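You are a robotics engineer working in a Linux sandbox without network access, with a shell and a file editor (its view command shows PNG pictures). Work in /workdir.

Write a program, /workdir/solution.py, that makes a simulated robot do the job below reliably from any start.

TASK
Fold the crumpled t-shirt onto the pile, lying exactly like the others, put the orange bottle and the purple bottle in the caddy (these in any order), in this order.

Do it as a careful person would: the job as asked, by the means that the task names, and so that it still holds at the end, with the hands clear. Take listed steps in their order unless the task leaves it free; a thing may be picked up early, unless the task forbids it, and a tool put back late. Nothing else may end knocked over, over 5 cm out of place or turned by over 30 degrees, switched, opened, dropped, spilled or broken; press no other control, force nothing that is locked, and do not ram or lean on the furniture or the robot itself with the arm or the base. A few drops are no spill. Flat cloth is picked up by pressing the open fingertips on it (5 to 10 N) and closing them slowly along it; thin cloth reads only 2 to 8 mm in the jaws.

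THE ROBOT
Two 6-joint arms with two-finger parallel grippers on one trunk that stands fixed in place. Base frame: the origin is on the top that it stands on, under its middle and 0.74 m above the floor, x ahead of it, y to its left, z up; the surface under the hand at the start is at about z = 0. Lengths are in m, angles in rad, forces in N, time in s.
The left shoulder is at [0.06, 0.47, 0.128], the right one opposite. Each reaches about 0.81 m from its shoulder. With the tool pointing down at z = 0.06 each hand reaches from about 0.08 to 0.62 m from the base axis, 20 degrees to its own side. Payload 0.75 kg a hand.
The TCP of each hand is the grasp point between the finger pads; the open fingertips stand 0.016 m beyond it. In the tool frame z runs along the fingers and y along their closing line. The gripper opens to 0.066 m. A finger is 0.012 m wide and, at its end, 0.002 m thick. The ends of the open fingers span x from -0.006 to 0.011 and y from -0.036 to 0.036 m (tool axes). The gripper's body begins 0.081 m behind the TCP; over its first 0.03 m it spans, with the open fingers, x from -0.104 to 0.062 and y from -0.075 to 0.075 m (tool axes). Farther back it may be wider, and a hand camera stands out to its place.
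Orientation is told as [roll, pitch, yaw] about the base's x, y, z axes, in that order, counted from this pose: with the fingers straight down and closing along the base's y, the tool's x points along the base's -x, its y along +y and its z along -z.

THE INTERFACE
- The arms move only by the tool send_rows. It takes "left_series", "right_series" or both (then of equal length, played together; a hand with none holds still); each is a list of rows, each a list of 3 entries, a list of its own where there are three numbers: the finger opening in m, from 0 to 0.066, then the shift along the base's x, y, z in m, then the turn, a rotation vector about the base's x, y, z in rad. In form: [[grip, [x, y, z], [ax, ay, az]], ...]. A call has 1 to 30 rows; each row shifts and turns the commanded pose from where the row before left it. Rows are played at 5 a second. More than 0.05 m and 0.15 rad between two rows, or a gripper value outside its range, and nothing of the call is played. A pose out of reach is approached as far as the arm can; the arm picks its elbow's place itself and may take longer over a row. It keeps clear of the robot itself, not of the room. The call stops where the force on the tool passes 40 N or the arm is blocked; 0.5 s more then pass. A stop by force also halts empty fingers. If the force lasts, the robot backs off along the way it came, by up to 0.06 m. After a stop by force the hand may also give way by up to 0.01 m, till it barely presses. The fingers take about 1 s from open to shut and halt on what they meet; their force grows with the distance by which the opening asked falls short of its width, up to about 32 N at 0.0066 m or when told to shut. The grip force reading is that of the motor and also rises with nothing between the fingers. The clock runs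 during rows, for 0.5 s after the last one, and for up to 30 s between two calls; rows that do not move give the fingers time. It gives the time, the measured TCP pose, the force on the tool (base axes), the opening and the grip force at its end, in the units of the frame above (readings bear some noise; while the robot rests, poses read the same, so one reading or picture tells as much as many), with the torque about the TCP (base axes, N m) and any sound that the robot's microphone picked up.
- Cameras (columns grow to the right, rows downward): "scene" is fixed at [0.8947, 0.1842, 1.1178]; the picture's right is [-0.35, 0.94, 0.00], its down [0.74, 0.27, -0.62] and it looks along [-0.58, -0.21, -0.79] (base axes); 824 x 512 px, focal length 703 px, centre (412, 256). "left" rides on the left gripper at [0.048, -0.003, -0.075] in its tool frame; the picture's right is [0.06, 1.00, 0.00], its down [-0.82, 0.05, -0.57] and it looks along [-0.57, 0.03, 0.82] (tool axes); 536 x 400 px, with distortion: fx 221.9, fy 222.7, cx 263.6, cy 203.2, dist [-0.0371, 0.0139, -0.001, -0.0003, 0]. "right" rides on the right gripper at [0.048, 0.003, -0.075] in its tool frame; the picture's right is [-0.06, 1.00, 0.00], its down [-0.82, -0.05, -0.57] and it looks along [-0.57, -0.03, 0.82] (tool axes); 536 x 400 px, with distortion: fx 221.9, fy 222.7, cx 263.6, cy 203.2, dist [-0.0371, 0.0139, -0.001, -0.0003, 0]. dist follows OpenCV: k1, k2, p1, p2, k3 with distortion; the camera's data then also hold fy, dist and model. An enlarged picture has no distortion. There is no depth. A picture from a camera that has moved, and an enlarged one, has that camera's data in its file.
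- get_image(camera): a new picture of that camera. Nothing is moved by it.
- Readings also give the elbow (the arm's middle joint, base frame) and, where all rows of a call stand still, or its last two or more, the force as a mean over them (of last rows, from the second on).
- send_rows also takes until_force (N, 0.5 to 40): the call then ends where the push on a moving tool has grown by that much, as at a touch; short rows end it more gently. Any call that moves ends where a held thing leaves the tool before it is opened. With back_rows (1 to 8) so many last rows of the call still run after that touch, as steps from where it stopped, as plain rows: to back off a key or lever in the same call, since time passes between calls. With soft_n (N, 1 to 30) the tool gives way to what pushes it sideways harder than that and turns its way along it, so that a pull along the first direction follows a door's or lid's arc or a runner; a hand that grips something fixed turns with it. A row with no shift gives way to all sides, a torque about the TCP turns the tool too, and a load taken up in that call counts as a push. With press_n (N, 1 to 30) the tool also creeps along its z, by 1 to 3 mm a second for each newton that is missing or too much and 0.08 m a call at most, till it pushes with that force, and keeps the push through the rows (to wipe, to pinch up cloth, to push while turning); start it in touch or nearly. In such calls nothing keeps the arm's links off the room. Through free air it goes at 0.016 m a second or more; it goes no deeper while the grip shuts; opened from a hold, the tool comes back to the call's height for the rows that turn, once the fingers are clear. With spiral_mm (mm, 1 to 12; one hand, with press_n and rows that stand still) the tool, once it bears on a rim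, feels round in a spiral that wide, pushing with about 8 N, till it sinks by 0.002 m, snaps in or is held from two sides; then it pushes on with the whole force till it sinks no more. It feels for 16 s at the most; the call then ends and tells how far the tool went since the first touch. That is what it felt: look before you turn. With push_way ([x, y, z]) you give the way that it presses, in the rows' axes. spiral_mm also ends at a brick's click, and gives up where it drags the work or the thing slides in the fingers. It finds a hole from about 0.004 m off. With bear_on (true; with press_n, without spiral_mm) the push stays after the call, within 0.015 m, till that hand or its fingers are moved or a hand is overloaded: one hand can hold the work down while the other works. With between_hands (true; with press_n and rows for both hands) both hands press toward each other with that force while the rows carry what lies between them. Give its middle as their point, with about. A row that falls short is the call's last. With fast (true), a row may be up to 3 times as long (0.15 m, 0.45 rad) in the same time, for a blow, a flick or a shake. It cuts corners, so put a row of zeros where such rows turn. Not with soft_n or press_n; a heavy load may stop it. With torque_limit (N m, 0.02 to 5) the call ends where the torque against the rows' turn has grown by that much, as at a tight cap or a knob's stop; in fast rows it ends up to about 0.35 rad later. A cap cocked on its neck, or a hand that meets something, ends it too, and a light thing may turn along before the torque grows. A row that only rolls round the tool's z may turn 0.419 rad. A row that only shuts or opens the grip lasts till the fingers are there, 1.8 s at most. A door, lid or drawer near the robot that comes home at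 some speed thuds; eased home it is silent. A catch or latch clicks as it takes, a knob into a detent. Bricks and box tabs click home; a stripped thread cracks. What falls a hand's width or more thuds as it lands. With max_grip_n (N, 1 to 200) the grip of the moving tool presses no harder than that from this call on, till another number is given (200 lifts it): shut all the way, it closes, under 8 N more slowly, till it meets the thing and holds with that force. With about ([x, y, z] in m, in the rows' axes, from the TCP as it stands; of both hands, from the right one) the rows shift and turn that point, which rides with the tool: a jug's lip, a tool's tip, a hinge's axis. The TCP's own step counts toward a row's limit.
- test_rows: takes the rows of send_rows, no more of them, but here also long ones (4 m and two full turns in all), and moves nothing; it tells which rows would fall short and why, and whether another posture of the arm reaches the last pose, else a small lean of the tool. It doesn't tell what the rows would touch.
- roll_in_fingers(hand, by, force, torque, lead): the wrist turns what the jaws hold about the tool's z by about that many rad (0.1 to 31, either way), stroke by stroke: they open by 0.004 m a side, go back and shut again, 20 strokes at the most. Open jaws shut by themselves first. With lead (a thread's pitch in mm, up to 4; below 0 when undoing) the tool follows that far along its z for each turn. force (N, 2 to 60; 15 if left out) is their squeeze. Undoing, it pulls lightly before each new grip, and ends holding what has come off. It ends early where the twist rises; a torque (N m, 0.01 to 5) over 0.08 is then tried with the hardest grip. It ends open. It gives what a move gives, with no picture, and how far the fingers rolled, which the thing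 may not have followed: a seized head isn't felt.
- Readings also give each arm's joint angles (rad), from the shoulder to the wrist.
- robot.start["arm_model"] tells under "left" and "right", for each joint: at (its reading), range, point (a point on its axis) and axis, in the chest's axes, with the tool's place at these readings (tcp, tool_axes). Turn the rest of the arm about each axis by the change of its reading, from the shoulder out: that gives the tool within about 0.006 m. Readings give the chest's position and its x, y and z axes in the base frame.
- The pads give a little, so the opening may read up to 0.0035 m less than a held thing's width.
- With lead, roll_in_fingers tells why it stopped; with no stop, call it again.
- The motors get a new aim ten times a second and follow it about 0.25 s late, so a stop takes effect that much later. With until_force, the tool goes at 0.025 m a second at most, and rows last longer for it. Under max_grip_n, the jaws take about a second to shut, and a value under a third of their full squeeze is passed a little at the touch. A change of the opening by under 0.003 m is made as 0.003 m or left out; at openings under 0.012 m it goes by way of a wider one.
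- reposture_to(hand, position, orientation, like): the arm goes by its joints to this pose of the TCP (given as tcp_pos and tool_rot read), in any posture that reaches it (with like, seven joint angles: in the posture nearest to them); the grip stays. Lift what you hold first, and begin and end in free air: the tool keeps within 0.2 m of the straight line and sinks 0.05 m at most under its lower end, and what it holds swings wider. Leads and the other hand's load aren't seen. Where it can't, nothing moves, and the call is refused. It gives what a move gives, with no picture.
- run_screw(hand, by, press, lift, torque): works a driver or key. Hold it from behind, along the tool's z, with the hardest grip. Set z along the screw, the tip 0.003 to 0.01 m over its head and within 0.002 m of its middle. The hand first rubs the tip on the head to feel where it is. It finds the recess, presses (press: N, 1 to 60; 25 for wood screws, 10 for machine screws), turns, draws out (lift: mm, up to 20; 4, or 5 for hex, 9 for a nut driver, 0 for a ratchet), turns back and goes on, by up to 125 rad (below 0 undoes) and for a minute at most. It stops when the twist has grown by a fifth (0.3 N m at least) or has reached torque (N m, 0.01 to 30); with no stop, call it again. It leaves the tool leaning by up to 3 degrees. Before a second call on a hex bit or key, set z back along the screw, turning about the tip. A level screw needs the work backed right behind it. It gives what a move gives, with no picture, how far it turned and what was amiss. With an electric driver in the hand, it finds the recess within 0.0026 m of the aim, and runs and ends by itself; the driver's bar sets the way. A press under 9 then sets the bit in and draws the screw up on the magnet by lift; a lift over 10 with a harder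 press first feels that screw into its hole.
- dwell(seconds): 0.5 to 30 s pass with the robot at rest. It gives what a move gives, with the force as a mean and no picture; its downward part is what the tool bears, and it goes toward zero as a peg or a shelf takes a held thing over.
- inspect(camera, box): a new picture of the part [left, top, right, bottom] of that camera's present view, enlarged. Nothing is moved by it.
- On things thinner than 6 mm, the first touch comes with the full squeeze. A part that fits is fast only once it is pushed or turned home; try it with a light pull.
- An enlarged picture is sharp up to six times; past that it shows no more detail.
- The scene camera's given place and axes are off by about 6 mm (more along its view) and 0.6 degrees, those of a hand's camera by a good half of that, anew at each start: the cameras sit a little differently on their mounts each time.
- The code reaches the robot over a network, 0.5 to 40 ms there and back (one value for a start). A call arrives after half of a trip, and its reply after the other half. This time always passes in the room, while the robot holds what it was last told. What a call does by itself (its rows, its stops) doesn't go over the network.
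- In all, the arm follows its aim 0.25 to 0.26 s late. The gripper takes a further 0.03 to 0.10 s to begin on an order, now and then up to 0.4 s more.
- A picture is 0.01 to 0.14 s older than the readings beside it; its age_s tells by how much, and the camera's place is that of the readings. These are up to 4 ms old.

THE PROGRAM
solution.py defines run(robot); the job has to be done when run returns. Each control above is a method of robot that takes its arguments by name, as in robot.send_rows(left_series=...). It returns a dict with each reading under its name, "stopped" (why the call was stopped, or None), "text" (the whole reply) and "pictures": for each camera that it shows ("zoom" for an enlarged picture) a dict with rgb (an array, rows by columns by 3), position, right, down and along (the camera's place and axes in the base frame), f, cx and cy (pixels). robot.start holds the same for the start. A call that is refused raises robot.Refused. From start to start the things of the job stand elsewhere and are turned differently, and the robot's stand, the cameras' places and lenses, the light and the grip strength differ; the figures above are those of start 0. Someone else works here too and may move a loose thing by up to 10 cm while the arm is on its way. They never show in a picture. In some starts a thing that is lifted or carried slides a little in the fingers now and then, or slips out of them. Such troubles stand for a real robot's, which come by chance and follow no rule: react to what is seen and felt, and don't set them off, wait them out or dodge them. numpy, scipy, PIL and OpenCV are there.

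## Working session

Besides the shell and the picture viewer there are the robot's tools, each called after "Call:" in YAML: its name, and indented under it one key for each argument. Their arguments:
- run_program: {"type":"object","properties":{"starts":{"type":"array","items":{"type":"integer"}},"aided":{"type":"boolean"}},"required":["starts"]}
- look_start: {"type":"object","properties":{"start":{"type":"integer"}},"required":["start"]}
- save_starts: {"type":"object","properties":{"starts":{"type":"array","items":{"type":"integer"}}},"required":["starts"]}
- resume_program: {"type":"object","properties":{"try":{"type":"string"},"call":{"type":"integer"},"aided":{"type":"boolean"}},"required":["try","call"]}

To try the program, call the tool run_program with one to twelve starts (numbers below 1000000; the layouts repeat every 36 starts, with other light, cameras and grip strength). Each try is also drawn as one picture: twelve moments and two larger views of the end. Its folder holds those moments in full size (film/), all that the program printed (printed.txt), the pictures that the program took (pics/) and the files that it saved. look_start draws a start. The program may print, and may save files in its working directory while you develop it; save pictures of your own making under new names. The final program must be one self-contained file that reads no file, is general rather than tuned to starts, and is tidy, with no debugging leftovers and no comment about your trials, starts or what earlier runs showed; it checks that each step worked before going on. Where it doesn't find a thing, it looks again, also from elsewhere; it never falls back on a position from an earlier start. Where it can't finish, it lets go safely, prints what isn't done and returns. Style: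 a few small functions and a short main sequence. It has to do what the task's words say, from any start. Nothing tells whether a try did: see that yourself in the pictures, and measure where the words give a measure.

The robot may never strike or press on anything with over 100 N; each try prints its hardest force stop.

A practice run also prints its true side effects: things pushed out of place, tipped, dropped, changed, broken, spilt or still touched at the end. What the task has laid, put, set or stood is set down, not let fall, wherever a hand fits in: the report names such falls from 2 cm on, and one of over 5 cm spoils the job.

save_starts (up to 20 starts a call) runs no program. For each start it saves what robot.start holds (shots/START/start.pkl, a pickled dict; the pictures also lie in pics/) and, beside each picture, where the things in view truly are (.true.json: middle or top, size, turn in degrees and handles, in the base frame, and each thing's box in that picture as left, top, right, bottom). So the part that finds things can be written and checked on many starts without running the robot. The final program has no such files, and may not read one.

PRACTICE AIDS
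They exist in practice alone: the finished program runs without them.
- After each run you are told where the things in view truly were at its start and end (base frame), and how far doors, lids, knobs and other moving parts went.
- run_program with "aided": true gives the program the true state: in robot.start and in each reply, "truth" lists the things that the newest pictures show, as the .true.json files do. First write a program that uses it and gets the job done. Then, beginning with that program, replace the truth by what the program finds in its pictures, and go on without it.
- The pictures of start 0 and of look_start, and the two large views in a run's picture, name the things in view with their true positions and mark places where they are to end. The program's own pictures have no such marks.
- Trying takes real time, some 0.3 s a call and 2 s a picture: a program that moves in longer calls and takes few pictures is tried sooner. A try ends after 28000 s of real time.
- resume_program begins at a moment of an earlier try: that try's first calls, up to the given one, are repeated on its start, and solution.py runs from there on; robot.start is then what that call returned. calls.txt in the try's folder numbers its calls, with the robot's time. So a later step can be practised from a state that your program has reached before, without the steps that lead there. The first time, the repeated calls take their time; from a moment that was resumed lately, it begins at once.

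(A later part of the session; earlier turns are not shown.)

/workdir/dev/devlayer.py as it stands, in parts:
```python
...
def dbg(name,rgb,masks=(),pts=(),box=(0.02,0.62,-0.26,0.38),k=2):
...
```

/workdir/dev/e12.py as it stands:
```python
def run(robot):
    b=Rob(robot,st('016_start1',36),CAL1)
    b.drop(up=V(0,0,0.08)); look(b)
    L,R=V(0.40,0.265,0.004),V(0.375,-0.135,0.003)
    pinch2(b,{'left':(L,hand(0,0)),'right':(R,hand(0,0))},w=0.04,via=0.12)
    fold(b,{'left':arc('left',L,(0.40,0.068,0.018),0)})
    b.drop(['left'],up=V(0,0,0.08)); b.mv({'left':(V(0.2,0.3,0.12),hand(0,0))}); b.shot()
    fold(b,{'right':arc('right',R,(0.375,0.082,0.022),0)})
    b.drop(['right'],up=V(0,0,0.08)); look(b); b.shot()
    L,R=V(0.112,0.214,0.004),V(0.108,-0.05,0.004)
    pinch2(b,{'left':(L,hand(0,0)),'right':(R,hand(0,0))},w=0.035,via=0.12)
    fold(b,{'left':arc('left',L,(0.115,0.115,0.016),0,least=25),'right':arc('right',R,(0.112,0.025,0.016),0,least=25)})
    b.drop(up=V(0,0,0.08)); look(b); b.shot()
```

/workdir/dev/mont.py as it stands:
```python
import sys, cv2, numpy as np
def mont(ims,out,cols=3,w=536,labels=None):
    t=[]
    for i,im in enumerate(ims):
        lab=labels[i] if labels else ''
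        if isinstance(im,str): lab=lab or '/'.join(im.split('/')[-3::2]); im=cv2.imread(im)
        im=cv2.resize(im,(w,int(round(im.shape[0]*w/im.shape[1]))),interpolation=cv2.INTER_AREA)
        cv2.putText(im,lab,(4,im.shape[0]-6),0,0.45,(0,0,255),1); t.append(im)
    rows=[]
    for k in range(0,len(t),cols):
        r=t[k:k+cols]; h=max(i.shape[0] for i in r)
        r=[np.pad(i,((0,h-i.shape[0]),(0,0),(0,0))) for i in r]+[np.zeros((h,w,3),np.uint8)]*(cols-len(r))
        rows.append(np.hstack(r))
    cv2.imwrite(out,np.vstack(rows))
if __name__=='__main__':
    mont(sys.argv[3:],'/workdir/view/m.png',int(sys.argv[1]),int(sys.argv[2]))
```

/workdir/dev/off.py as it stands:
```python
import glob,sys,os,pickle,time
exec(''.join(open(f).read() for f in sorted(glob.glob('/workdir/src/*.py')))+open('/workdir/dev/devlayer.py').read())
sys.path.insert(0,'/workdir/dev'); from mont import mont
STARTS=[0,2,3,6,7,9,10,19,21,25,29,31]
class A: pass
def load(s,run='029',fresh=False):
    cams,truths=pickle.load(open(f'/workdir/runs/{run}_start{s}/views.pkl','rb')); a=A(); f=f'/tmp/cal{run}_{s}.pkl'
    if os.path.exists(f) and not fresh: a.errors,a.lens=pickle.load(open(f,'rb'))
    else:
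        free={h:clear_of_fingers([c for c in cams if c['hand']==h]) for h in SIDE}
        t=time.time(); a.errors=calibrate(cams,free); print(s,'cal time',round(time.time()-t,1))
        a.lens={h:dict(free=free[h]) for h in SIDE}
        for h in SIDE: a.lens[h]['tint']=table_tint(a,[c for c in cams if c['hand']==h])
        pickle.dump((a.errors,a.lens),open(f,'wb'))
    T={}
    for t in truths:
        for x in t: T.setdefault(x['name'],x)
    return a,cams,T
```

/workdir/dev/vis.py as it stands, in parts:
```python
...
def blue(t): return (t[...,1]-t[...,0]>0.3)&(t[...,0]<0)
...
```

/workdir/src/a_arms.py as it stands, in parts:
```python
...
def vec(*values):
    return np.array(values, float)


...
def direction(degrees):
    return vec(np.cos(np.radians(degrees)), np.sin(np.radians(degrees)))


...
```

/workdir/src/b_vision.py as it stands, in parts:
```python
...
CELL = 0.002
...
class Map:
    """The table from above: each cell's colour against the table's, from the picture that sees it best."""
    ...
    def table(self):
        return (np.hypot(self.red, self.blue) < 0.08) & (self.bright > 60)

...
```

View /workdir/view/m.png

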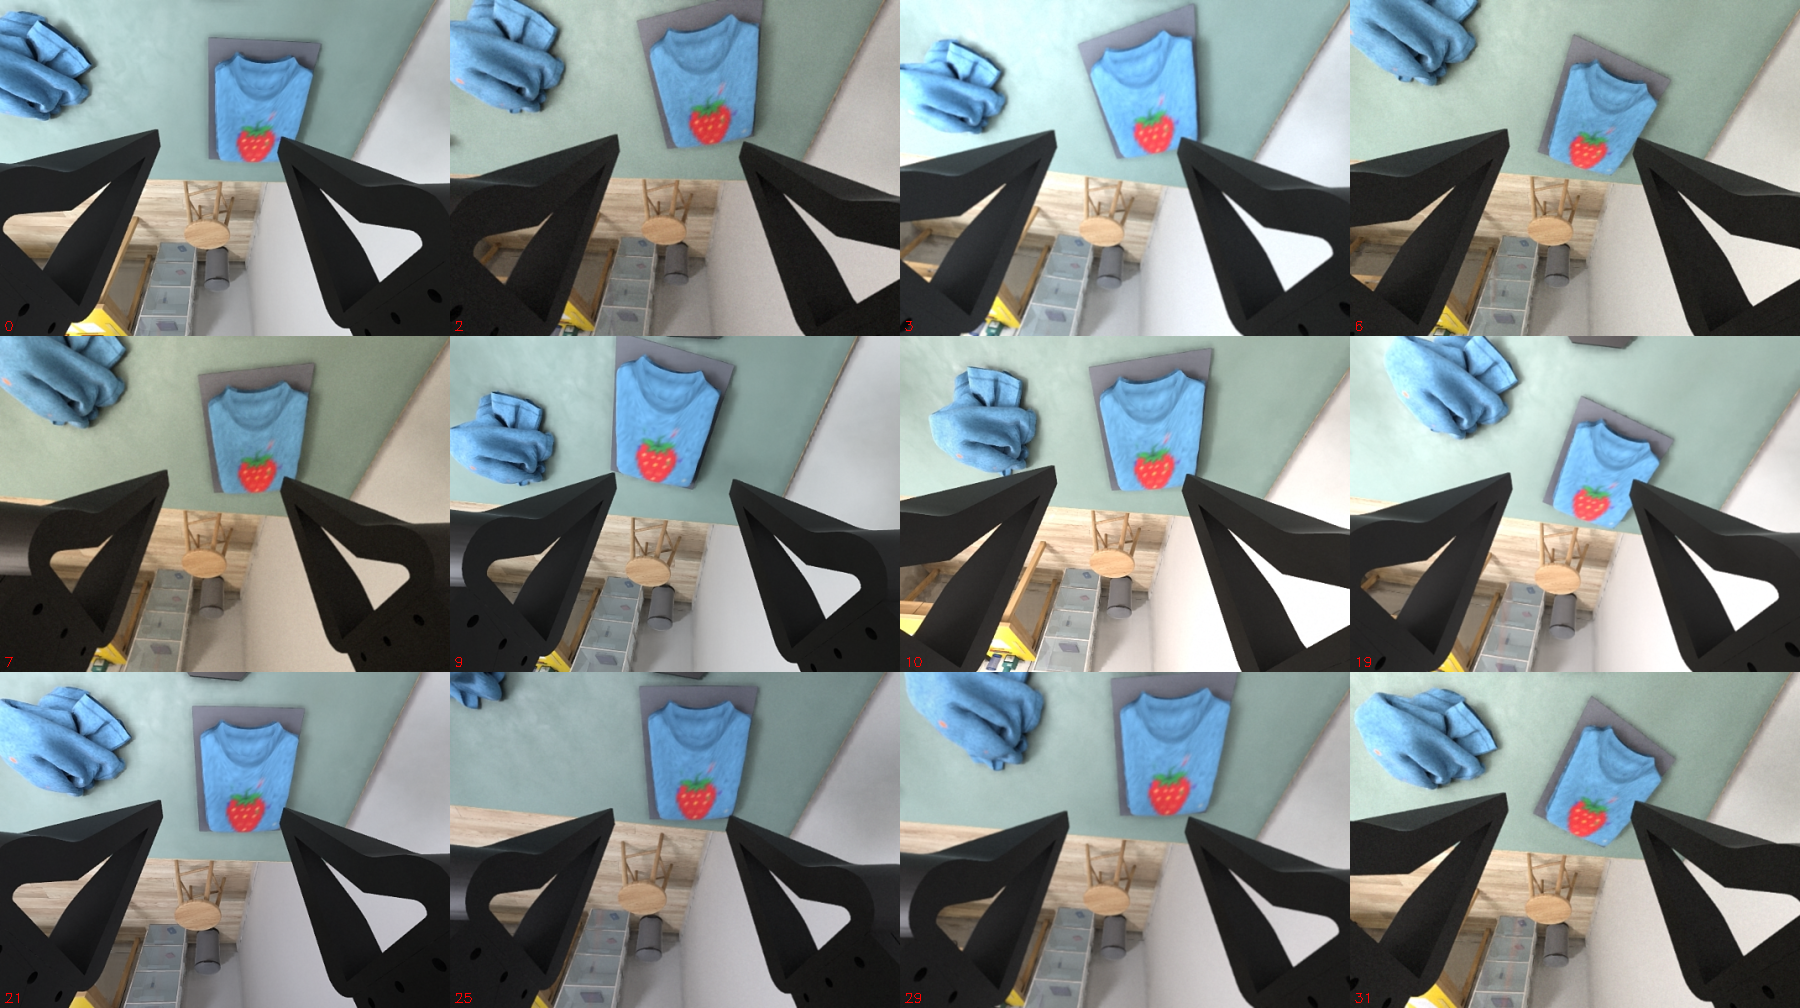

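```bash
cd /workdir && cat > /tmp/a.py <<'EOF'
import re
src=open('/workdir/dev/off.py').read()
exec(src)
GRID=np.stack(np.meshgrid(np.arange(-0.06, 0.66, CELL), np.arange(-0.66, 1.0, CELL), indexing="ij"), -1)
ims=[];labs=[]
for s in STARTS:
    a,cams,T=load(s)
    v=Map(a,cams,0.0); ims.append(dbg(None,v.rgb,box=(-0.06,0.66,-0.66,1.0),k=1)[...,::-1].copy()); labs.append(str(s))
    b=T.get('shirt board'); t=T.get('folded t-shirt'); print(s,b and (b['centre'],b['yaw']),t and (t['centre'],t['yaw']))
mont(ims,'/workdir/view/m.png',3,660,labs)
EOF
python3 /tmp/a.py
```

```text
0 ([0.353, 0.554, 0.004], 90.0) ([0.357, 0.557, 0.039], 91.0)
2 ([0.31, 0.513, 0.004], 100.0) ([0.313, 0.516, 0.039], 101.0)
3 ([0.328, 0.498, 0.004], 111.0) ([0.331, 0.502, 0.039], 111.0)
6 ([0.378, 0.531, 0.004], 75.0) ([0.383, 0.533, 0.039], 76.0)
7 ([0.345, 0.543, 0.004], 99.0) ([0.348, 0.546, 0.039], 100.0)
9 ([0.306, 0.424, 0.004], 80.0) ([0.31, 0.427, 0.039], 81.0)
10 ([0.34, 0.515, 0.004], 100.0) ([0.344, 0.519, 0.039], 101.0)
19 ([0.392, 0.518, 0.004], 74.0) ([0.396, 0.519, 0.039], 75.0)
21 ([0.328, 0.542, 0.004], 93.0) ([0.331, 0.545, 0.039], 94.0)
25 ([0.3, 0.533, 0.004], 97.0) ([0.303, 0.536, 0.039], 98.0)
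29 ([0.295, 0.55, 0.004], 97.0) ([0.299, 0.553, 0.039], 98.0)
31 ([0.361, 0.545, 0.004], 66.0) ([0.366, 0.546, 0.039], 66.0)
```

View /workdir/view/m.png

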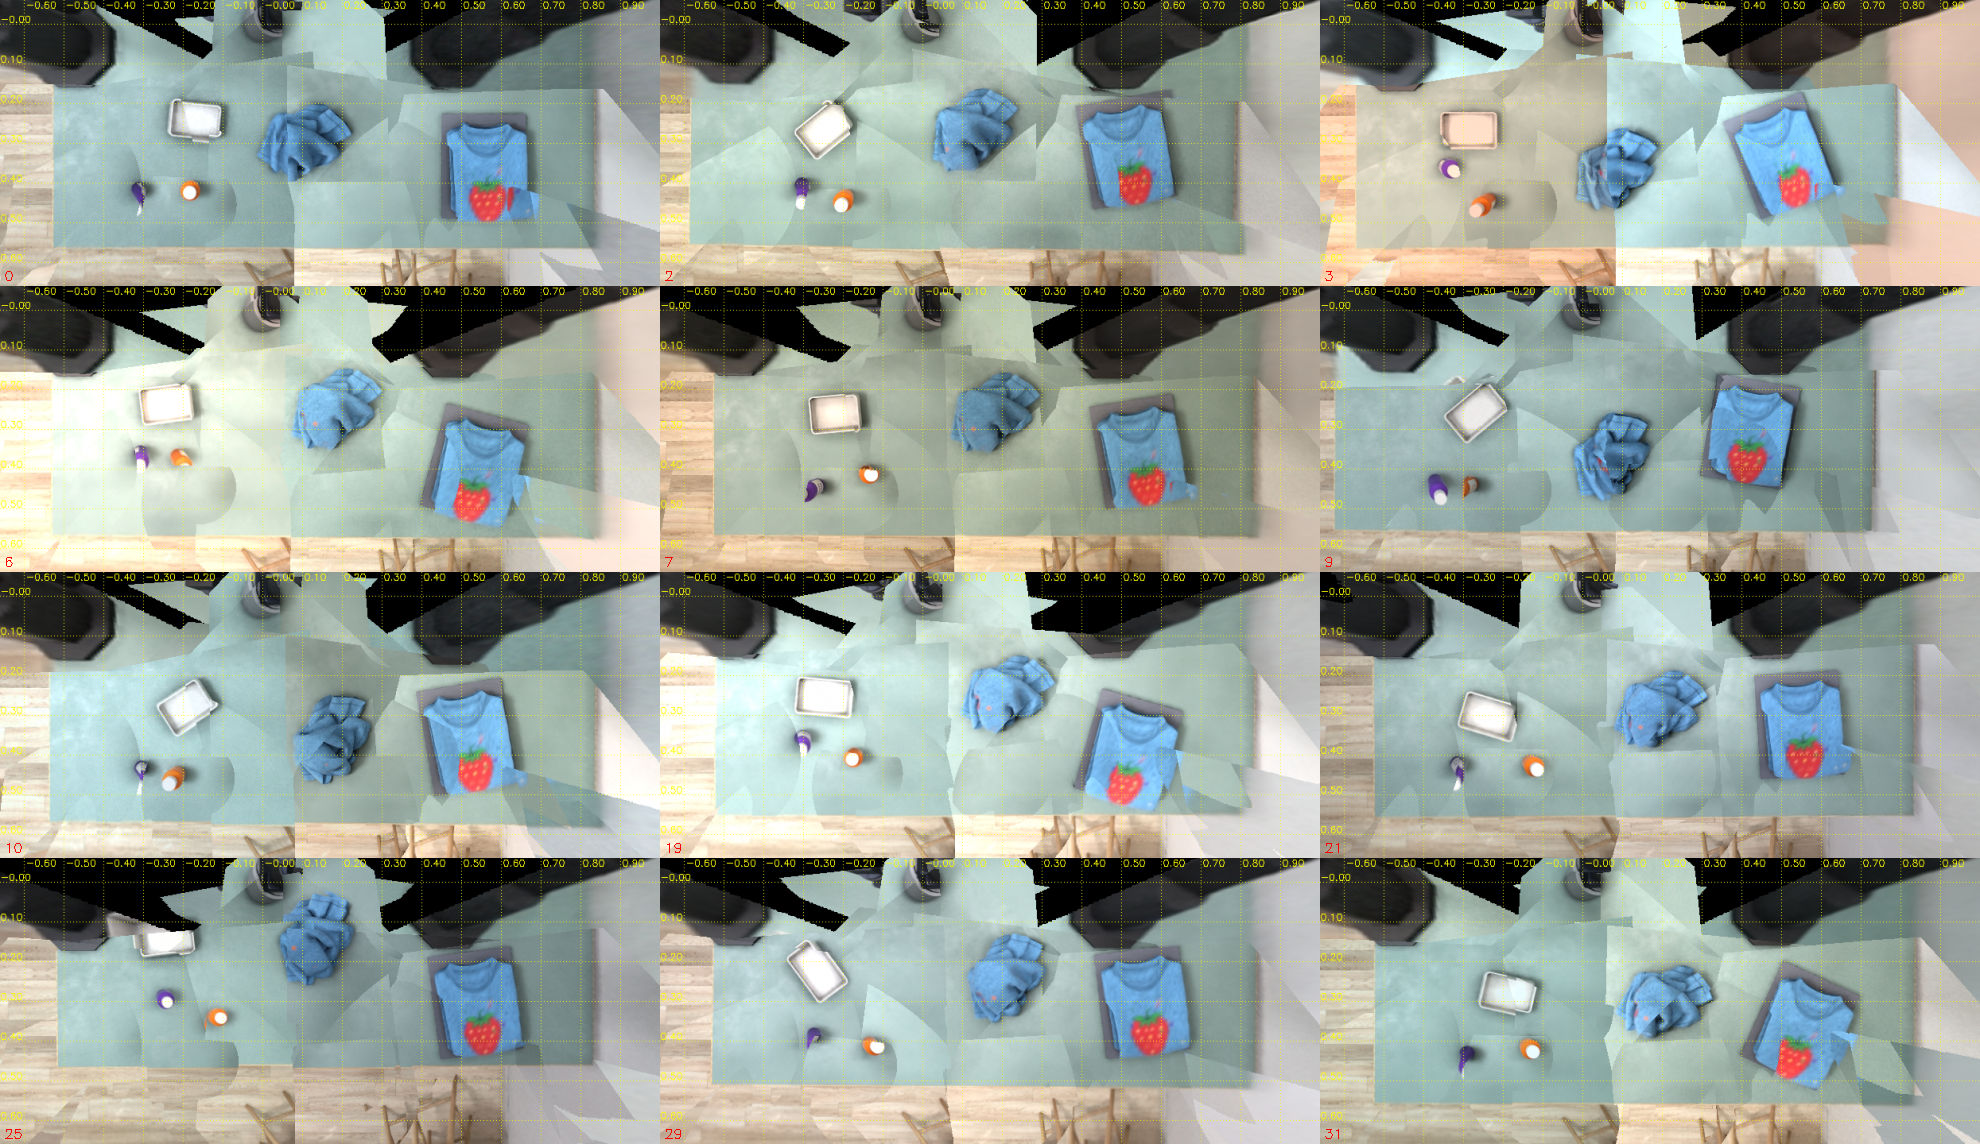

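```bash
cd /workdir && ls runs/027_start1 runs/027_start1/pics runs/016_start1 runs/012_start1; cat runs/027_start1/printed.txt | cut -c1-220 | head -80
```

```text
runs/012_start1:
calls.txt
film
film.png
pics
printed.txt
solution.py
st

runs/016_start1:
calls.txt
film
film.png
pics
printed.txt
solution.py
st
top045.png

runs/027_start1:
calls.txt
film
film.png
pics
printed.txt
solution.py
st
top060.png
top071.png
top086.png

runs/027_start1/pics:
060_zoom.json
060_zoom.png
079_left.json
079_left.png
080_right.json
080_right.png
081_zoom.json
081_zoom.png
092_left.json
092_left.png
093_right.json
093_right.png
094_zoom.json
094_zoom.png
101_zoom.json
101_zoom.png
103_zoom.json
103_zoom.png
106_zoom.json
106_zoom.png
111_left.json
111_left.png
112_right.json
112_right.png
113_zoom.json
113_zoom.png
[37] run.hemfold t=52.1 w=16 | l [112 136  14] e[ 0  6 -6] F[0 4 0] g0.0029 
[38] run.hemfold t=53.6 w=24 | l [113 109  11] e[ 1  5 -7] F[-2  4  0] g0.0198 
[39] run.hemfold t=54.6 w=30 | l [113 108  92] e[  1   4 -16] F[ 0  0 -2] g0.0198 
[40] <module>.run t=56.3 w=39 | l [296 281 138] e[ -4   1 -12] F[ 0  0 -3] g0.0198 
[41] run.hemfold t=59.1 w=53 | r [113  22  11] e[ 1 -8 -9] F[ 0 -6  1] g0.0029 
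[42] run.hemfold t=60.6 w=62 | r [113  51  10] e[  1  -6 -10] F[ 0 -7  0] g0.0198 
[43] run.hemfold t=61.5 w=67 | r [113  53  84] e[  1  -5 -27] F[ 0  0 -2] g0.0198 
[44] <module>.run t=63.5 w=70 | r [ 299 -160  137] e[ -1   0 -13] F[4 4 1] g0.0198 
   truth own [[0.102, 0.041, 0.02], [0.107, 0.124, 0.009], [0.396, 0.238, 0.001], [0.375, -0.138, 0.011]] neck [0.505, 0.071, 0.002] top 0.03 corners [[0.518, 0.121, 0.002], [0.36, 0.283, 0.007], [0.09, 0.024, 0.006], [0
[46] run.pinch t=65.3 w=74 | l [409 261  15] e[-1 -1 -3] F[1 0 2] g0.032 | r [ 390 -148   13] e[-2 -1 -4] F[1 1 1] g0.032 
[47] run.pinch t=66.2 w=79 | l [411 260   5] e[-1 -3  1] F[-1  0 12] g0.032 | r [ 392 -145    3] e[-2  1  0] F[-2 -2 11] g0.0317 
[48] run.pinch t=68.6 w=92 | l [411 260   5] e[ 0 -3  1] F[ 0  0 10] g0.0022 | r [ 391 -144    3] e[-4  2  0] F[-1  0  7] g0.0022 
[49] run.fold t=71.5 w=105 | l [401  86  18] e[-4  4 -9] F[-4  4  1] g0.0025 
[50] run.fold t=72.7 w=110 | l [406  80  15] e[-4  2 -9] F[-4  4 -1] g0.0202 
[51] run.fold t=73.8 w=117 | l [405  47  13] e[ -3   4 -11] F[-5  5 -1] g0.0205 
[52] run.fold t=74.8 w=124 | l [406  46  78] e[ -1   3 -26] F[ 0  0 -2] g0.0205 
[53] <module>.run t=76.7 w=141 | l [300 297 144] e[ 0 -3 -6] F[ 3 -2  0] g0.0205 
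[54] run.fold t=81.0 w=181 | r [386  78  22] e[ -2  -6 -10] F[-3 -7  1] g0.0018 
[55] run.fold t=82.1 w=192 | r [387  85  21] e[-2 -5 -9] F[-4 -8  1] g0.0198 
[56] run.fold t=83.2 w=202 | r [389 121  24] e[-1 -4 -6] F[0 0 1] g0.0198 
[57] run.fold t=84.4 w=208 | r [389 121  79] e[ -1  -4 -31] F[5 9 0] g0.0198 
[58] run.look t=87.7 w=213 | l [318 240 282] e[-2  0 -8] F[-4  1 -2] g0.0659 | r [320 -96 275] e[  0   4 -15] F[ 1  1 -3] g0.0659 
   truth own [[0.111, 0.055, 0.02], [0.118, 0.123, 0.016], [0.393, 0.093, 0.017], [0.37, 0.095, 0.023]] neck [0.505, 0.071, 0.002] top 0.045 corners [[0.508, 0.139, 0.004], [0.089, 0.164, 0.01], [0.101, 0.007, 0.018], [0
[ corners [0.11  0.152 0.007] [0.11  0.016 0.007] 0.5260000000000005 0.06800000000000062 5.551115123125783e-16 0.1680000000000007
[62] halve3.pinch t=90.6 w=221 | l [109 152  19] e[-1  0 -2] F[0 1 2] g0.0403 | r [109  15  22] e[-1 -1  1] F[0 1 2] g0.0403 
[63] halve3.pinch t=91.6 w=228 | l [111 148   9] e[ 0 -4  2] F[ 0  1 11] g0.04 | r [110  17  10] e[-1  0  3] F[0 0 5] g0.0403 
[64] halve3.pinch t=93.6 w=244 | l [115 149   9] e[ 3 -3  2] F[ 2 -1  8] g0.0032 | r [113  19   9] e[2 1 2] F[ 1 -4 11] g0.004 
[65] halve3.fold t=98.9 w=280 | l [464 136  30] e[-2  0 -4] F[2 0 3] g0.0032 | r [462   3  29] e[-4  3 -5] F[2 2 3] g0.004 
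[66] halve3.fold t=100.1 w=289 | l [465 136  20] e[-4  0 -6] F[0 0 2] g0.0202 | r [467  -1  21] e[-3  1 -6] F[1 2 2] g0.0198 
[67] halve3.fold t=101.0 w=296 | l [483 136  18] e[-6  1 -9] F[-5  2  0] g0.0202 | r [484  -2  16] e[ -6   2 -11] F[-8 -5  0] g0.0198 
[68] halve3.fold t=102.1 w=303 | l [485 136  82] e[ -4   0 -25] F[ 1  0 -2] g0.0202 | r [485  -2  75] e[ -5   1 -32] F[ 4  3 -2] g0.0198 
[69] run.look t=104.0 w=307 | l [364 219 275] e[  4  -1 -15] F[ 1  0 -3] g0.0659 | r [362 -75 269] e[  2   5 -21] F[ 0  0 -3] g0.0659 
   truth own [[0.491, 0.05, 0.004], [0.505, 0.121, 0.008], [0.387, 0.092, 0.016], [0.364, 0.095, 0.024]] neck [0.499, 0.072, 0.002] top 0.042 corners [[0.483, -0.019, 0.02], [0.5, 0.154, 0.016], [0.304, 0.162, 0.027], [0
[ grips {'left': array([0.318, 0.14 ]), 'right': array([ 0.312, -0.008])} 0.3020000000000003 0.5160000000000005 -0.02799999999999947 0.1600000000000007 [-0.028  0.164]
[73] flip4.pinch t=106.4 w=314 | l [318 141  19] e[ 0  1 -2] F[ 0 -1  2] g0.0454 | r [310  -6  19] e[-2  2 -2] F[0 2 3] g0.0454 
[74] flip4.pinch t=107.3 w=322 | l [321 137  12] e[ 3 -2  5] F[-1  2 14] g0.0446 | r [312  -5  11] e[-2  5  4] F[-1 -1  9] g0.0454 
[75] flip4.pinch t=109.3 w=344 | l [323 139  12] e[5 0 5] F[ 3 -1  9] g0.0072 | r [317  -7  11] e[3 3 4] F[-2 -2 10] g0.0079 
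[76] run.flip4 t=112.2 w=381 | l [432 140 273] e[-1  1 -7] F[-6  2 -4] g0.0065 | r [427  -2 258] e[  0   5 -22] F[-2 -2 -3] g0.0076 
   truth own [[0.441, 0.049, 0.088], [0.442, 0.135, 0.09], [0.425, 0.1, 0.18], [0.433, 0.098, 0.207]] neck [0.412, 0.09, 0.068] top 0.292 corners [[0.474, 0.009, 0.112], [0.47, 0.147, 0.101], [0.409, 0.151, 0.228], [0.42
[78] run.flip4 t=115.7 w=418 | l [167 310 270] e[2 1 0] F[ 2 -2  1] g0.0065 | r [136 166 258] e[ -4   2 -12] F[-2 -9 -5] g0.0076 
   truth own [[0.161, 0.214, 0.089], [0.18, 0.292, 0.087], [0.156, 0.264, 0.177], [0.162, 0.262, 0.205]] neck [0.14, 0.255, 0.065] top 0.29 corners [[0.21, 0.302, 0.099], [0.167, 0.338, 0.273], [0.131, 0.141, 0.261], [0.
[80] run.flip4 t=118.9 w=471 | l [327 282  87] e[-6  3 -3] F[-2  0 -1] g0.0065 | r [302 133  78] e[ -4  -1 -12] F[-3 -8  0] g0.0076 
   truth own [[0.211, 0.198, 0.003], [0.228, 0.291, 0.001], [0.279, 0.239, 0.028], [0.31, 0.236, 0.022]] neck [0.166, 0.242, 0.002] top 0.106 corners [[0.34, 0.297, 0.054], [0.176, 0.312, 0.007], [0.155, 0.17, 0.004], [0
[82] run.flip4 t=120.7 w=504 | l [396 268  14] e[-5  1  0] F[-4  0  4] g0.0065 | r [365 127  15] e[-11   6   1] F[-5 -8  7] g0.0072 
[83] run.flip4 t=128.5 w=575 | l [426 264  90] e[ -5   2 -14] F[ 0  0 -3] g0.0302 | r [401 116  68] e[ -4   0 -36] F[ 2  1 -3] g0.0302 
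[84] run.look t=130.5 w=578 | l [301 321 284] e[ 1  1 -6] F[ 0  0 -2] g0.0659 | r [301   4 272] e[  1   4 -18] F[-2 -3 -4] g0.0659 
   truth own [[0.246, 0.169, 0.006], [0.259, 0.271, 0.002], [0.317, 0.222, 0.024], [0.343, 0.228, 0.006]] neck [0.214, 0.203, 0.002] top 0.043 corners [[0.413, 0.097, 0.016], [0.423, 0.291, 0.021], [0.211, 0.272, 0.006],
```

```bash
cd /workdir && ls runs/016_start1/pics runs/012_start1/pics; python3 dev/mont.py 3 620 runs/016_start1/pics/*zoom.png runs/027_start1/pics/060_zoom.png runs/027_start1/top060.png runs/027_start1/top071.png runs/027_start1/top086.png; cat dev/e11.py; grep -n "def " dev/e12.py
```

```text
runs/012_start1/pics:
030_scene.json
030_scene.png
035_zoom.json
035_zoom.png

runs/016_start1/pics:
037_zoom.json
037_zoom.png
043_scene.json
043_scene.png
045_scene.json
045_scene.png
047_zoom.json
047_zoom.png
056_left.json
056_left.png
057_right.json
057_right.png
058_zoom.json
058_zoom.png
def run(robot):
    b=Rob(robot,st('012_start1',28),CAL1)
    pinch2(b,{'left':(V(0.130,0.225,0.004),hand(0,0)),'right':(V(0.138,-0.055,0.004),hand(0,0))},w=0.04,via=0.12)
    yc=0.085; w=0.14
    def both(x,z): return {h:(V(x,yc+s*w,z),reach(h,V(x,yc+s*w,z),0)) for h,s in (('left',1),('right',-1))}
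    b.mv(both(0.15,0.08),both(0.25,0.22),both(0.38,0.33),both(0.46,0.44),both(0.53,0.44),{'n':3},step=0.04,tag='lift'); b.see()
    b.mv(both(0.52,0.40),both(0.43,0.31),both(0.3,0.19),step=0.03,tag='lay'); b.see()
    b.mv(both(0.17,0.07),both(0.11,0.012),step=0.03,tag='lay'); b.shot()
    b.mv({'left':(V(0.11,yc+0.11,0.045),)},{'left':(V(0.11,yc+0.08,0.04),)},{'left':(V(0.11,yc+0.055,0.015),)},step=0.02,tag='fold')
    b.drop(['left']); b.mv({'left':(V(0.2,0.33,0.15),)})
    b.mv({'right':(V(0.11,yc-0.11,0.045),)},{'right':(V(0.11,yc-0.08,0.04),reach('right',V(0.11,yc-0.08,0.04),0))},{'right':(V(0.11,yc-0.055,0.015),reach('right',V(0.11,yc-0.055,0.07),0))},step=0.02,tag='fold')
    b.drop(['right']); look(b); b.shot()
1:def run(robot):
```

View /workdir/view/m.png

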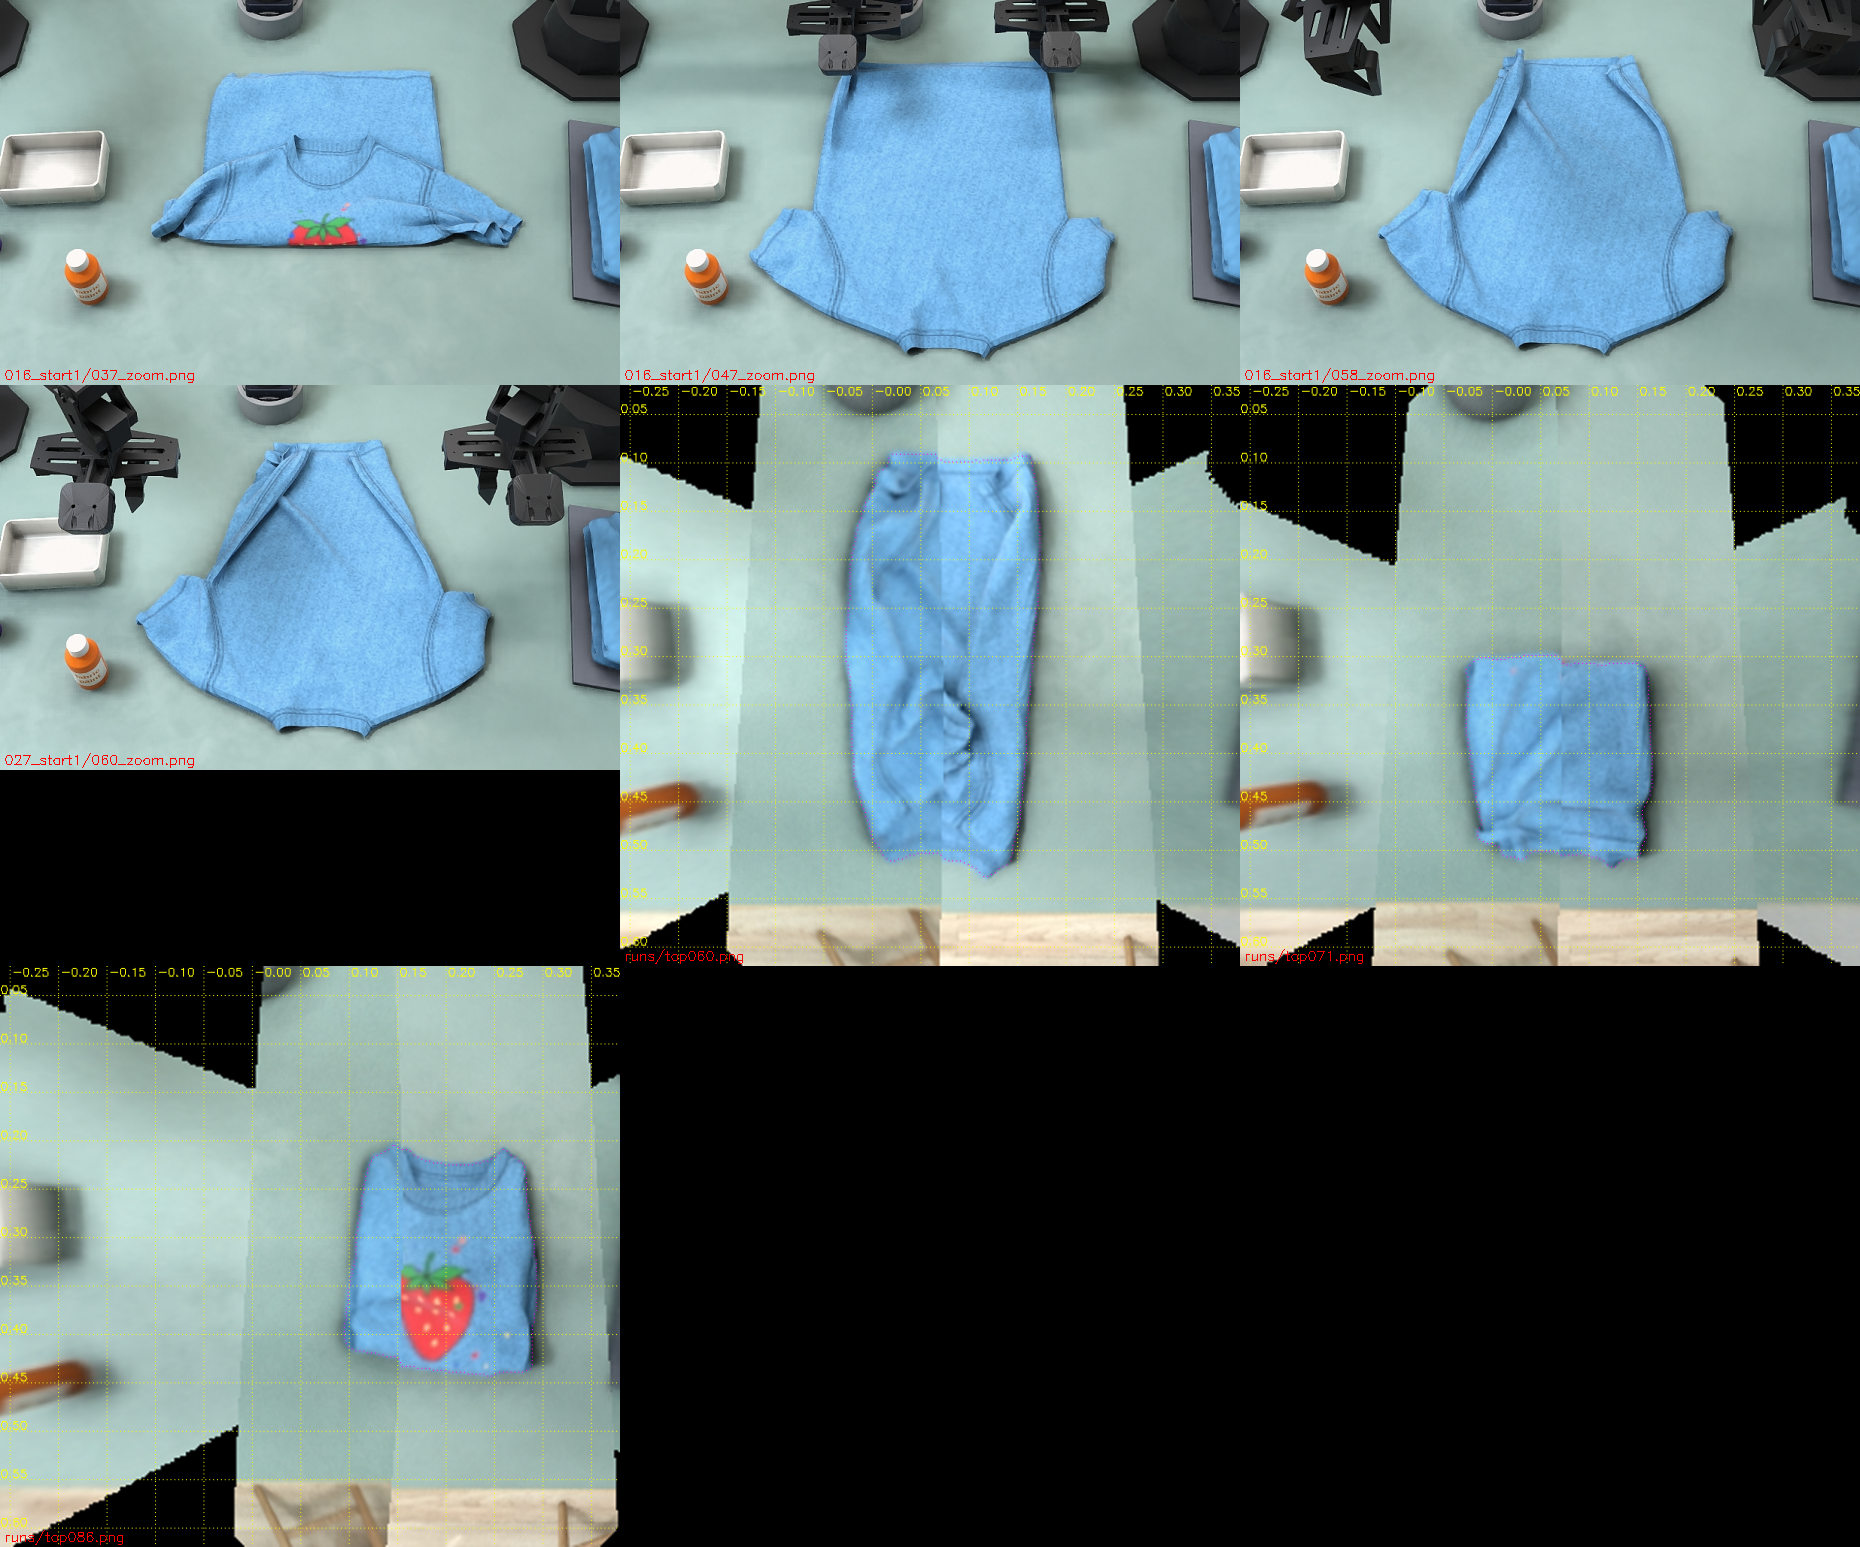

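```bash
cd /workdir && cat > /tmp/a.py <<'EOF'
exec(open('/workdir/dev/off.py').read())
st=pickle.load(open('/workdir/shots/0/start.pkl','rb'))
print([np.round(j['range'],2).tolist() for j in st['arm_model']['left']['joints']] if 'joints' in st['arm_model']['left'] else st['arm_model']['left'])
ims=[];labs=[]
for s in STARTS:
    a,cams,T=load(s)
    v=Map(a,cams[:1],0.008)
    box=(0.12,0.56,0.28,0.72)
    ch=np.clip(np.dstack([128+v.red*350,128+0*v.red,128+v.blue*350]),0,255)
    ims.append(np.hstack([dbg(None,v.rgb,box=box,k=1),dbg(None,ch,box=box,k=1)])[...,::-1].copy()); labs.append(str(s))
    b=T['shirt board']; c=vec(*b['centre'][:2]); u=direction(b['yaw']-90); w=direction(b['yaw'])
    m=(abs((GRID-c)@u+0.12)<0.006)&(abs((GRID-c)@w)<0.095)
    print(s,np.round([v.red[m].mean(),v.red[m].std(),v.blue[m].mean(),v.blue[m].std(),v.bright[m].mean()],3), np.median(v.bright[v.table()]))
mont(ims,'/workdir/view/m.png',3,660,labs)
EOF
python3 /tmp/a.py
```

```text
{'at': [0.94876, 0.59655, 0.0, 0.57194, -0.00035, 1.98985, 0.94335], 'range': [[-3.05433, 3.05433], [-1.81514, 1.22173], [0.0, 0.0], [0.03491, 3.10669], [-3.05433, 3.05433], [-1.8326, 2.19911], [-3.05433, 3.05433]], 'point': [[0.06, 0.47, -0.048], [0.06, 0.47, 0.0], [0.06, 0.47, 0.0], [0.1869, 0.293, 0.2147], [0.2942, 0.1434, 0.293], [0.3478, 0.0687, 0.3322], [0.3468, 0.0701, 0.2275]], 'axis': [[0.0, 0.0, -1.0], [0.8127, 0.5827, 0.0], [0.0, 0.0, 0.0], [0.8127, 0.5827, 0.0], [-0.5362, 0.7478, -0.3915], [0.8126, 0.5828, 0.0003], [0.0096, -0.0138, 0.9999]], 'slides': [False, False, False, False, False, False, False], 'tcp': [0.346, 0.0714, 0.1325], 'tool_axes': [[-1.0, 0.0043, 0.0088], [0.0045, 0.9999, 0.0138], [-0.0088, 0.0138, -0.9999]]}
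0 [  0.1     0.006   0.115   0.006 129.067] 188.0
2 [ 0.089  0.031  0.075  0.035 96.72 ] 183.0
3 [  0.093   0.006   0.112   0.006 178.159] 230.0
6 [  0.064   0.042   0.062   0.049 133.546] 199.0
7 [  0.051   0.048   0.05    0.051 124.209] 178.0
9 [  0.103   0.005   0.109   0.005 138.237] 176.0
10 [  0.036   0.047   0.048   0.048 156.371] 206.0
19 [  0.095   0.012   0.112   0.008 142.477] 227.0
21 [  0.103   0.011   0.113   0.007 135.304] 181.0
25 [  0.091   0.026   0.106   0.026 115.247] 171.0
29 [  0.096   0.017   0.101   0.027 123.736] 189.0
31 [  0.104   0.011   0.113   0.011 123.979] 192.5
```

View /workdir/view/m.png

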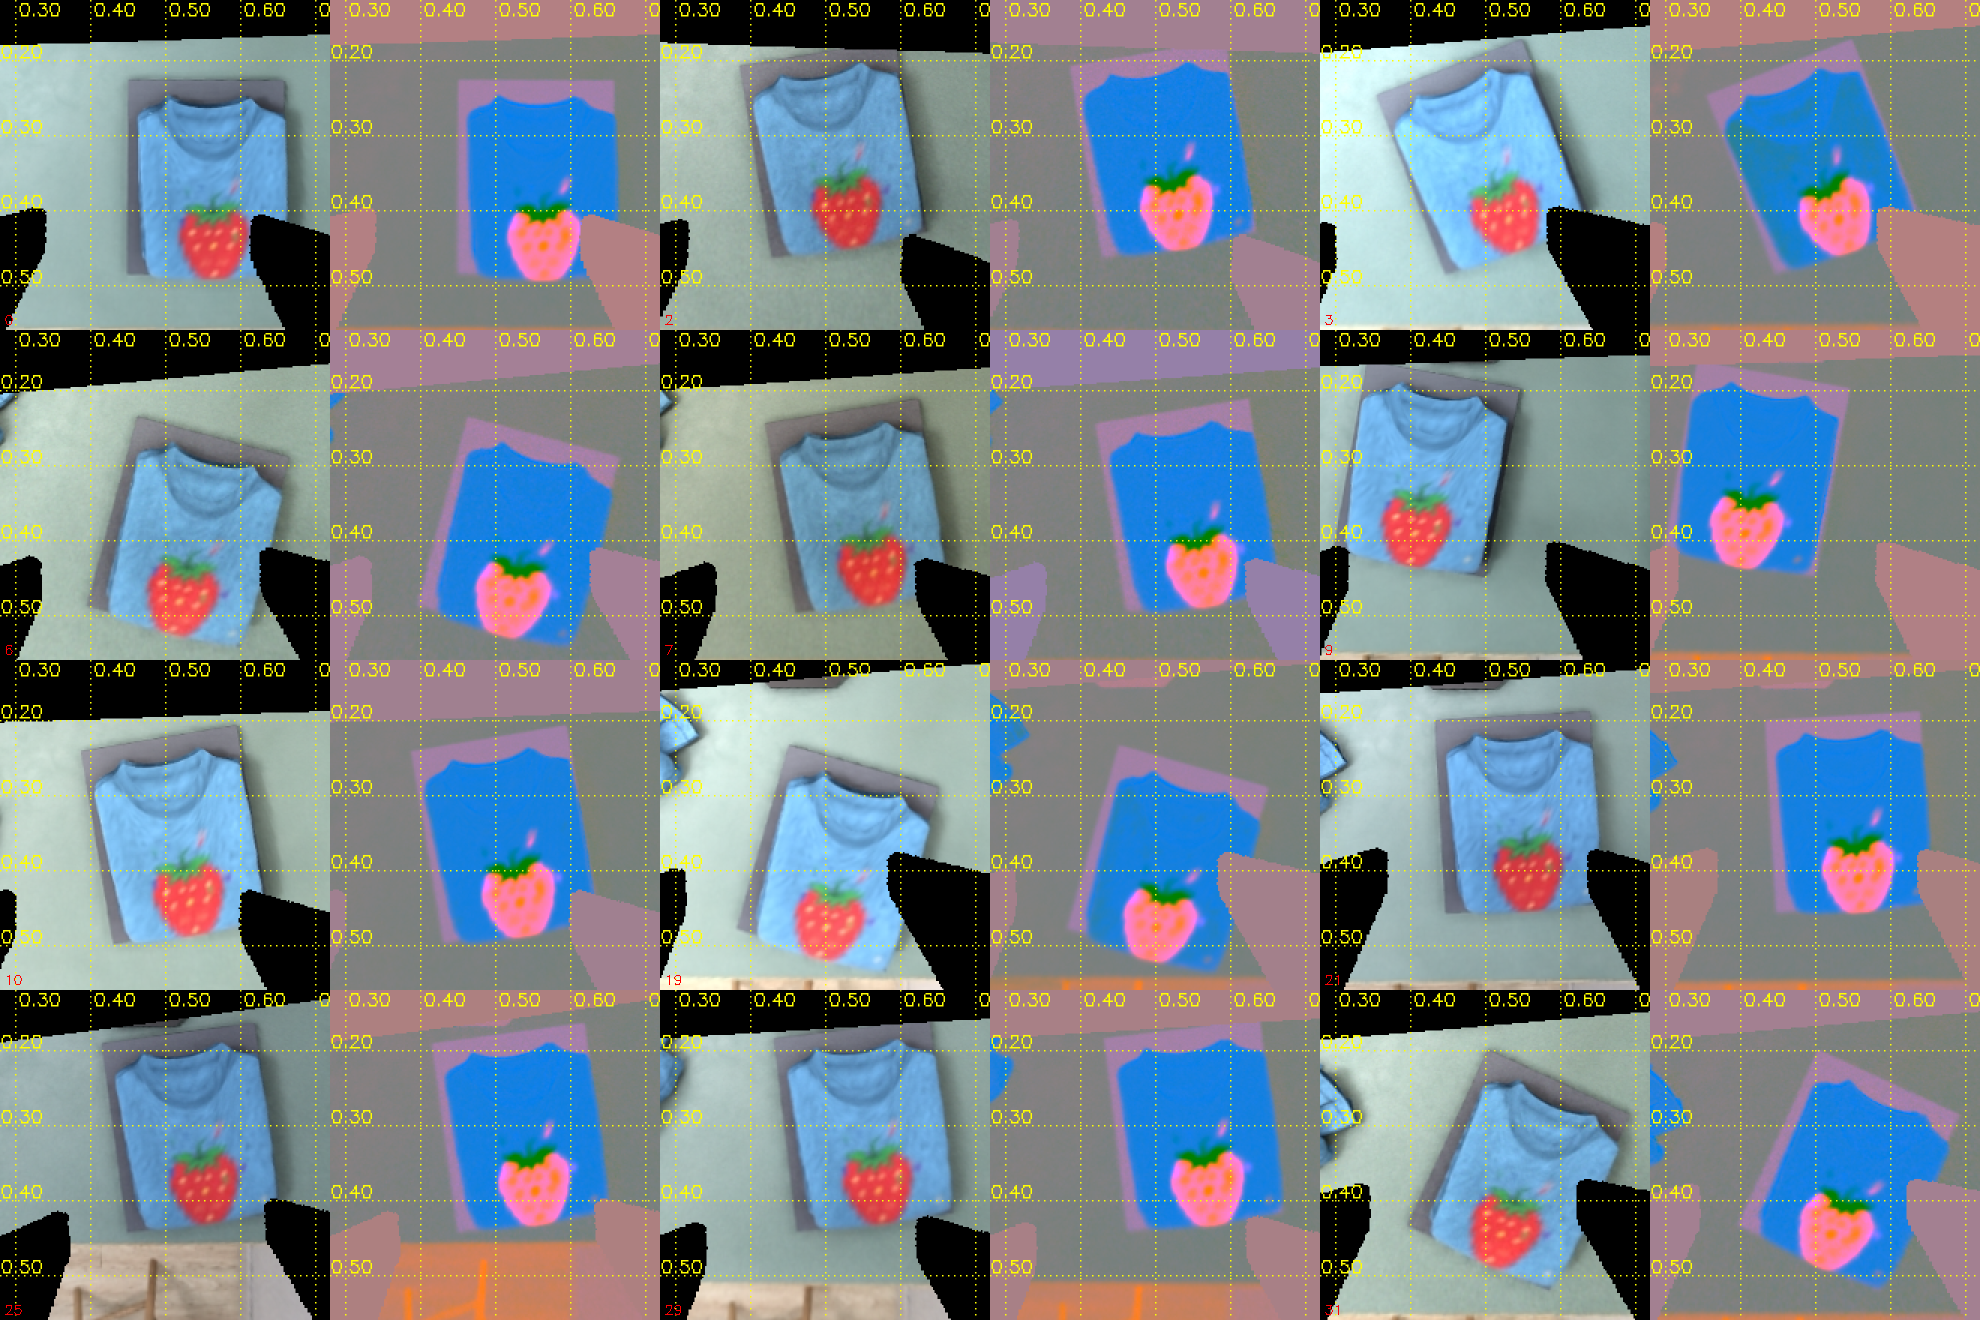

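```bash
cd /workdir && cat dev/caltest.py | head -60; cat dev/cal.py | head -70
```

```text
import sys; sys.path.insert(0,'/workdir/dev')
exec(open('/workdir/dev/base.py').read()); exec(open('/workdir/dev/cal.py').read())
from mont import mont
ims=[]
for run,extra in (('008_start1',None),('008_start9',[(0.306,0.424,80)])):
  out,model,truth=pickle.load(open(f'runs/{run}/views.pkl','rb'))
  t=time.time(); X=calibrate(out,verbose=True); print(time.time()-t)
  for sub in([0,1,6,10,11],[1,2,5,9,10]): calibrate([out[2*i+k] for i in sub for k in(0,1)],verbose=True)
  for h in SH:
    vs=[v for v in out if v['h']==h]; x=X[h]
    T={t['name']:t for t in truth}
    pts=[V(*T[n]['centre'][:2],0.088) for n in('orange bottle','purple bottle')]
    c=T['caddy']; pts+=[V(*c['centre'][:2],0.04)+rv([0,0,np.radians(c['yaw'])])@V(.065*i,.0425*j,0) for i in(-1,1) for j in(-1,1)]
    bx,by,ba=extra[0] if extra else (*T['shirt board']['centre'][:2],T['shirt board']['yaw'])
    pts+=[V(bx,by,0.008)+rv([0,0,np.radians(ba)])@V(.105*i,.13*j,0) for i in(-1,1) for j in(-1,1)]
    for k in (1,2,10,11):
        v=vs[k]; im=cv2.resize(v['cam']['rgb'][:260,:,::-1],None,fx=2,fy=2)
        for cam,col in ((v['cam'],(0,0,255)),(true_cam(h,v['cam'],v['p'],v['R'],x),(0,255,255))):
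            for u in project(cam,np.array(pts)):
                if abs(u).max()<2000: cv2.drawMarker(im,tuple(np.round(u*2+.5).astype(int)),col,0,14,1)
        ims.append(im)
mont([ims[i] for i in (0,4,11,12)],'view/m.png',2,700)
from scipy.optimize import least_squares
def finger_mask(vs):
    dark=np.max([v['cam']['rgb'].max(2) for v in vs],0)<100
    return (cv2.dilate(dark.astype(np.uint8),np.ones((11,11)))==0).astype(np.uint8)
def calibrate(vs,sig=None,verbose=False):
    sift=cv2.SIFT_create(contrastThreshold=0.015,enable_precise_upscale=True); F=[]
    mask={h:finger_mask([v for v in vs if v['h']==h]) for h in SH}
    for v in vs:
        k,d=sift.detectAndCompute(cv2.cvtColor(v['cam']['rgb'],cv2.COLOR_RGB2GRAY),mask[v['h']])
        r=rays(v['cam'],np.array([x.pt for x in k]))@Cm(v['cam']); F.append((r/np.linalg.norm(r,axis=1,keepdims=True),d))
    M=[(i,j,*F[i][0][a.queryIdx],*F[j][0][a.trainIdx]) for i in range(len(vs)) for j in range(i) if np.linalg.norm(vs[i]['p']-vs[j]['p'])>0.03
       for a,b in cv2.BFMatcher().knnMatch(F[i][1],F[j][1],2) if a.distance<0.75*b.distance]
    M=np.array(M); I,J=M[:,0].astype(int),M[:,1].astype(int); A,B=M[:,2:5],M[:,5:]
    if sig is None: sig=np.array([.02]*3+[.05]*3+[.006]*3+[.003]*3)
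    sig=np.tile(sig,2); split=lambda x:dict(zip(SH,x.reshape(2,-1)))
    def epi(x):
        x=split(x)
        cs=[true_cam(v['h'],v['cam'],v['p'],v['R'],x[v['h']]) for v in vs]; P=np.array([c['position'] for c in cs]); R=np.array([Cm(c) for c in cs])
        a=np.einsum('nij,nj->ni',R[I],A); b=np.einsum('nij,nj->ni',R[J],B); t=P[J]-P[I]
        na=np.cross(t,a); nb=np.cross(t,b)
        return 222*np.sum(na*b,1)/np.sqrt(np.sum(na*na,1)+np.sum(nb*nb,1))
    x=np.zeros(24)
    for fs in(12,8,5,3,2,1.5,1,1,1,1):
        w=1/(1+(epi(x)/fs)**2)
        x=least_squares(lambda x:np.r_[w*epi(x)/fs,1.5*x/sig],x,x_scale=sig,max_nfev=3).x
    if verbose:
        e=epi(x); cross=np.array([vs[i]['h']!=vs[j]['h'] for i,j in zip(I,J)])
        print(len(I),'med',np.median(abs(e)).round(2),'<1',np.mean(abs(e)<1).round(2),'cross inl',np.sum(cross&(abs(e)<1)),'of',cross.sum())
        for h,y in split(x).items(): print('   ',h,np.degrees(y[:9]).round(1),(y[9:]*1000).round(1),'tcp err',[((deflect(h,v['p'],v['R'],y[:6])[0]-v['p'])*1000).round().astype(int).tolist() for v in vs if v['h']==h][:4])
    return split(x)
```

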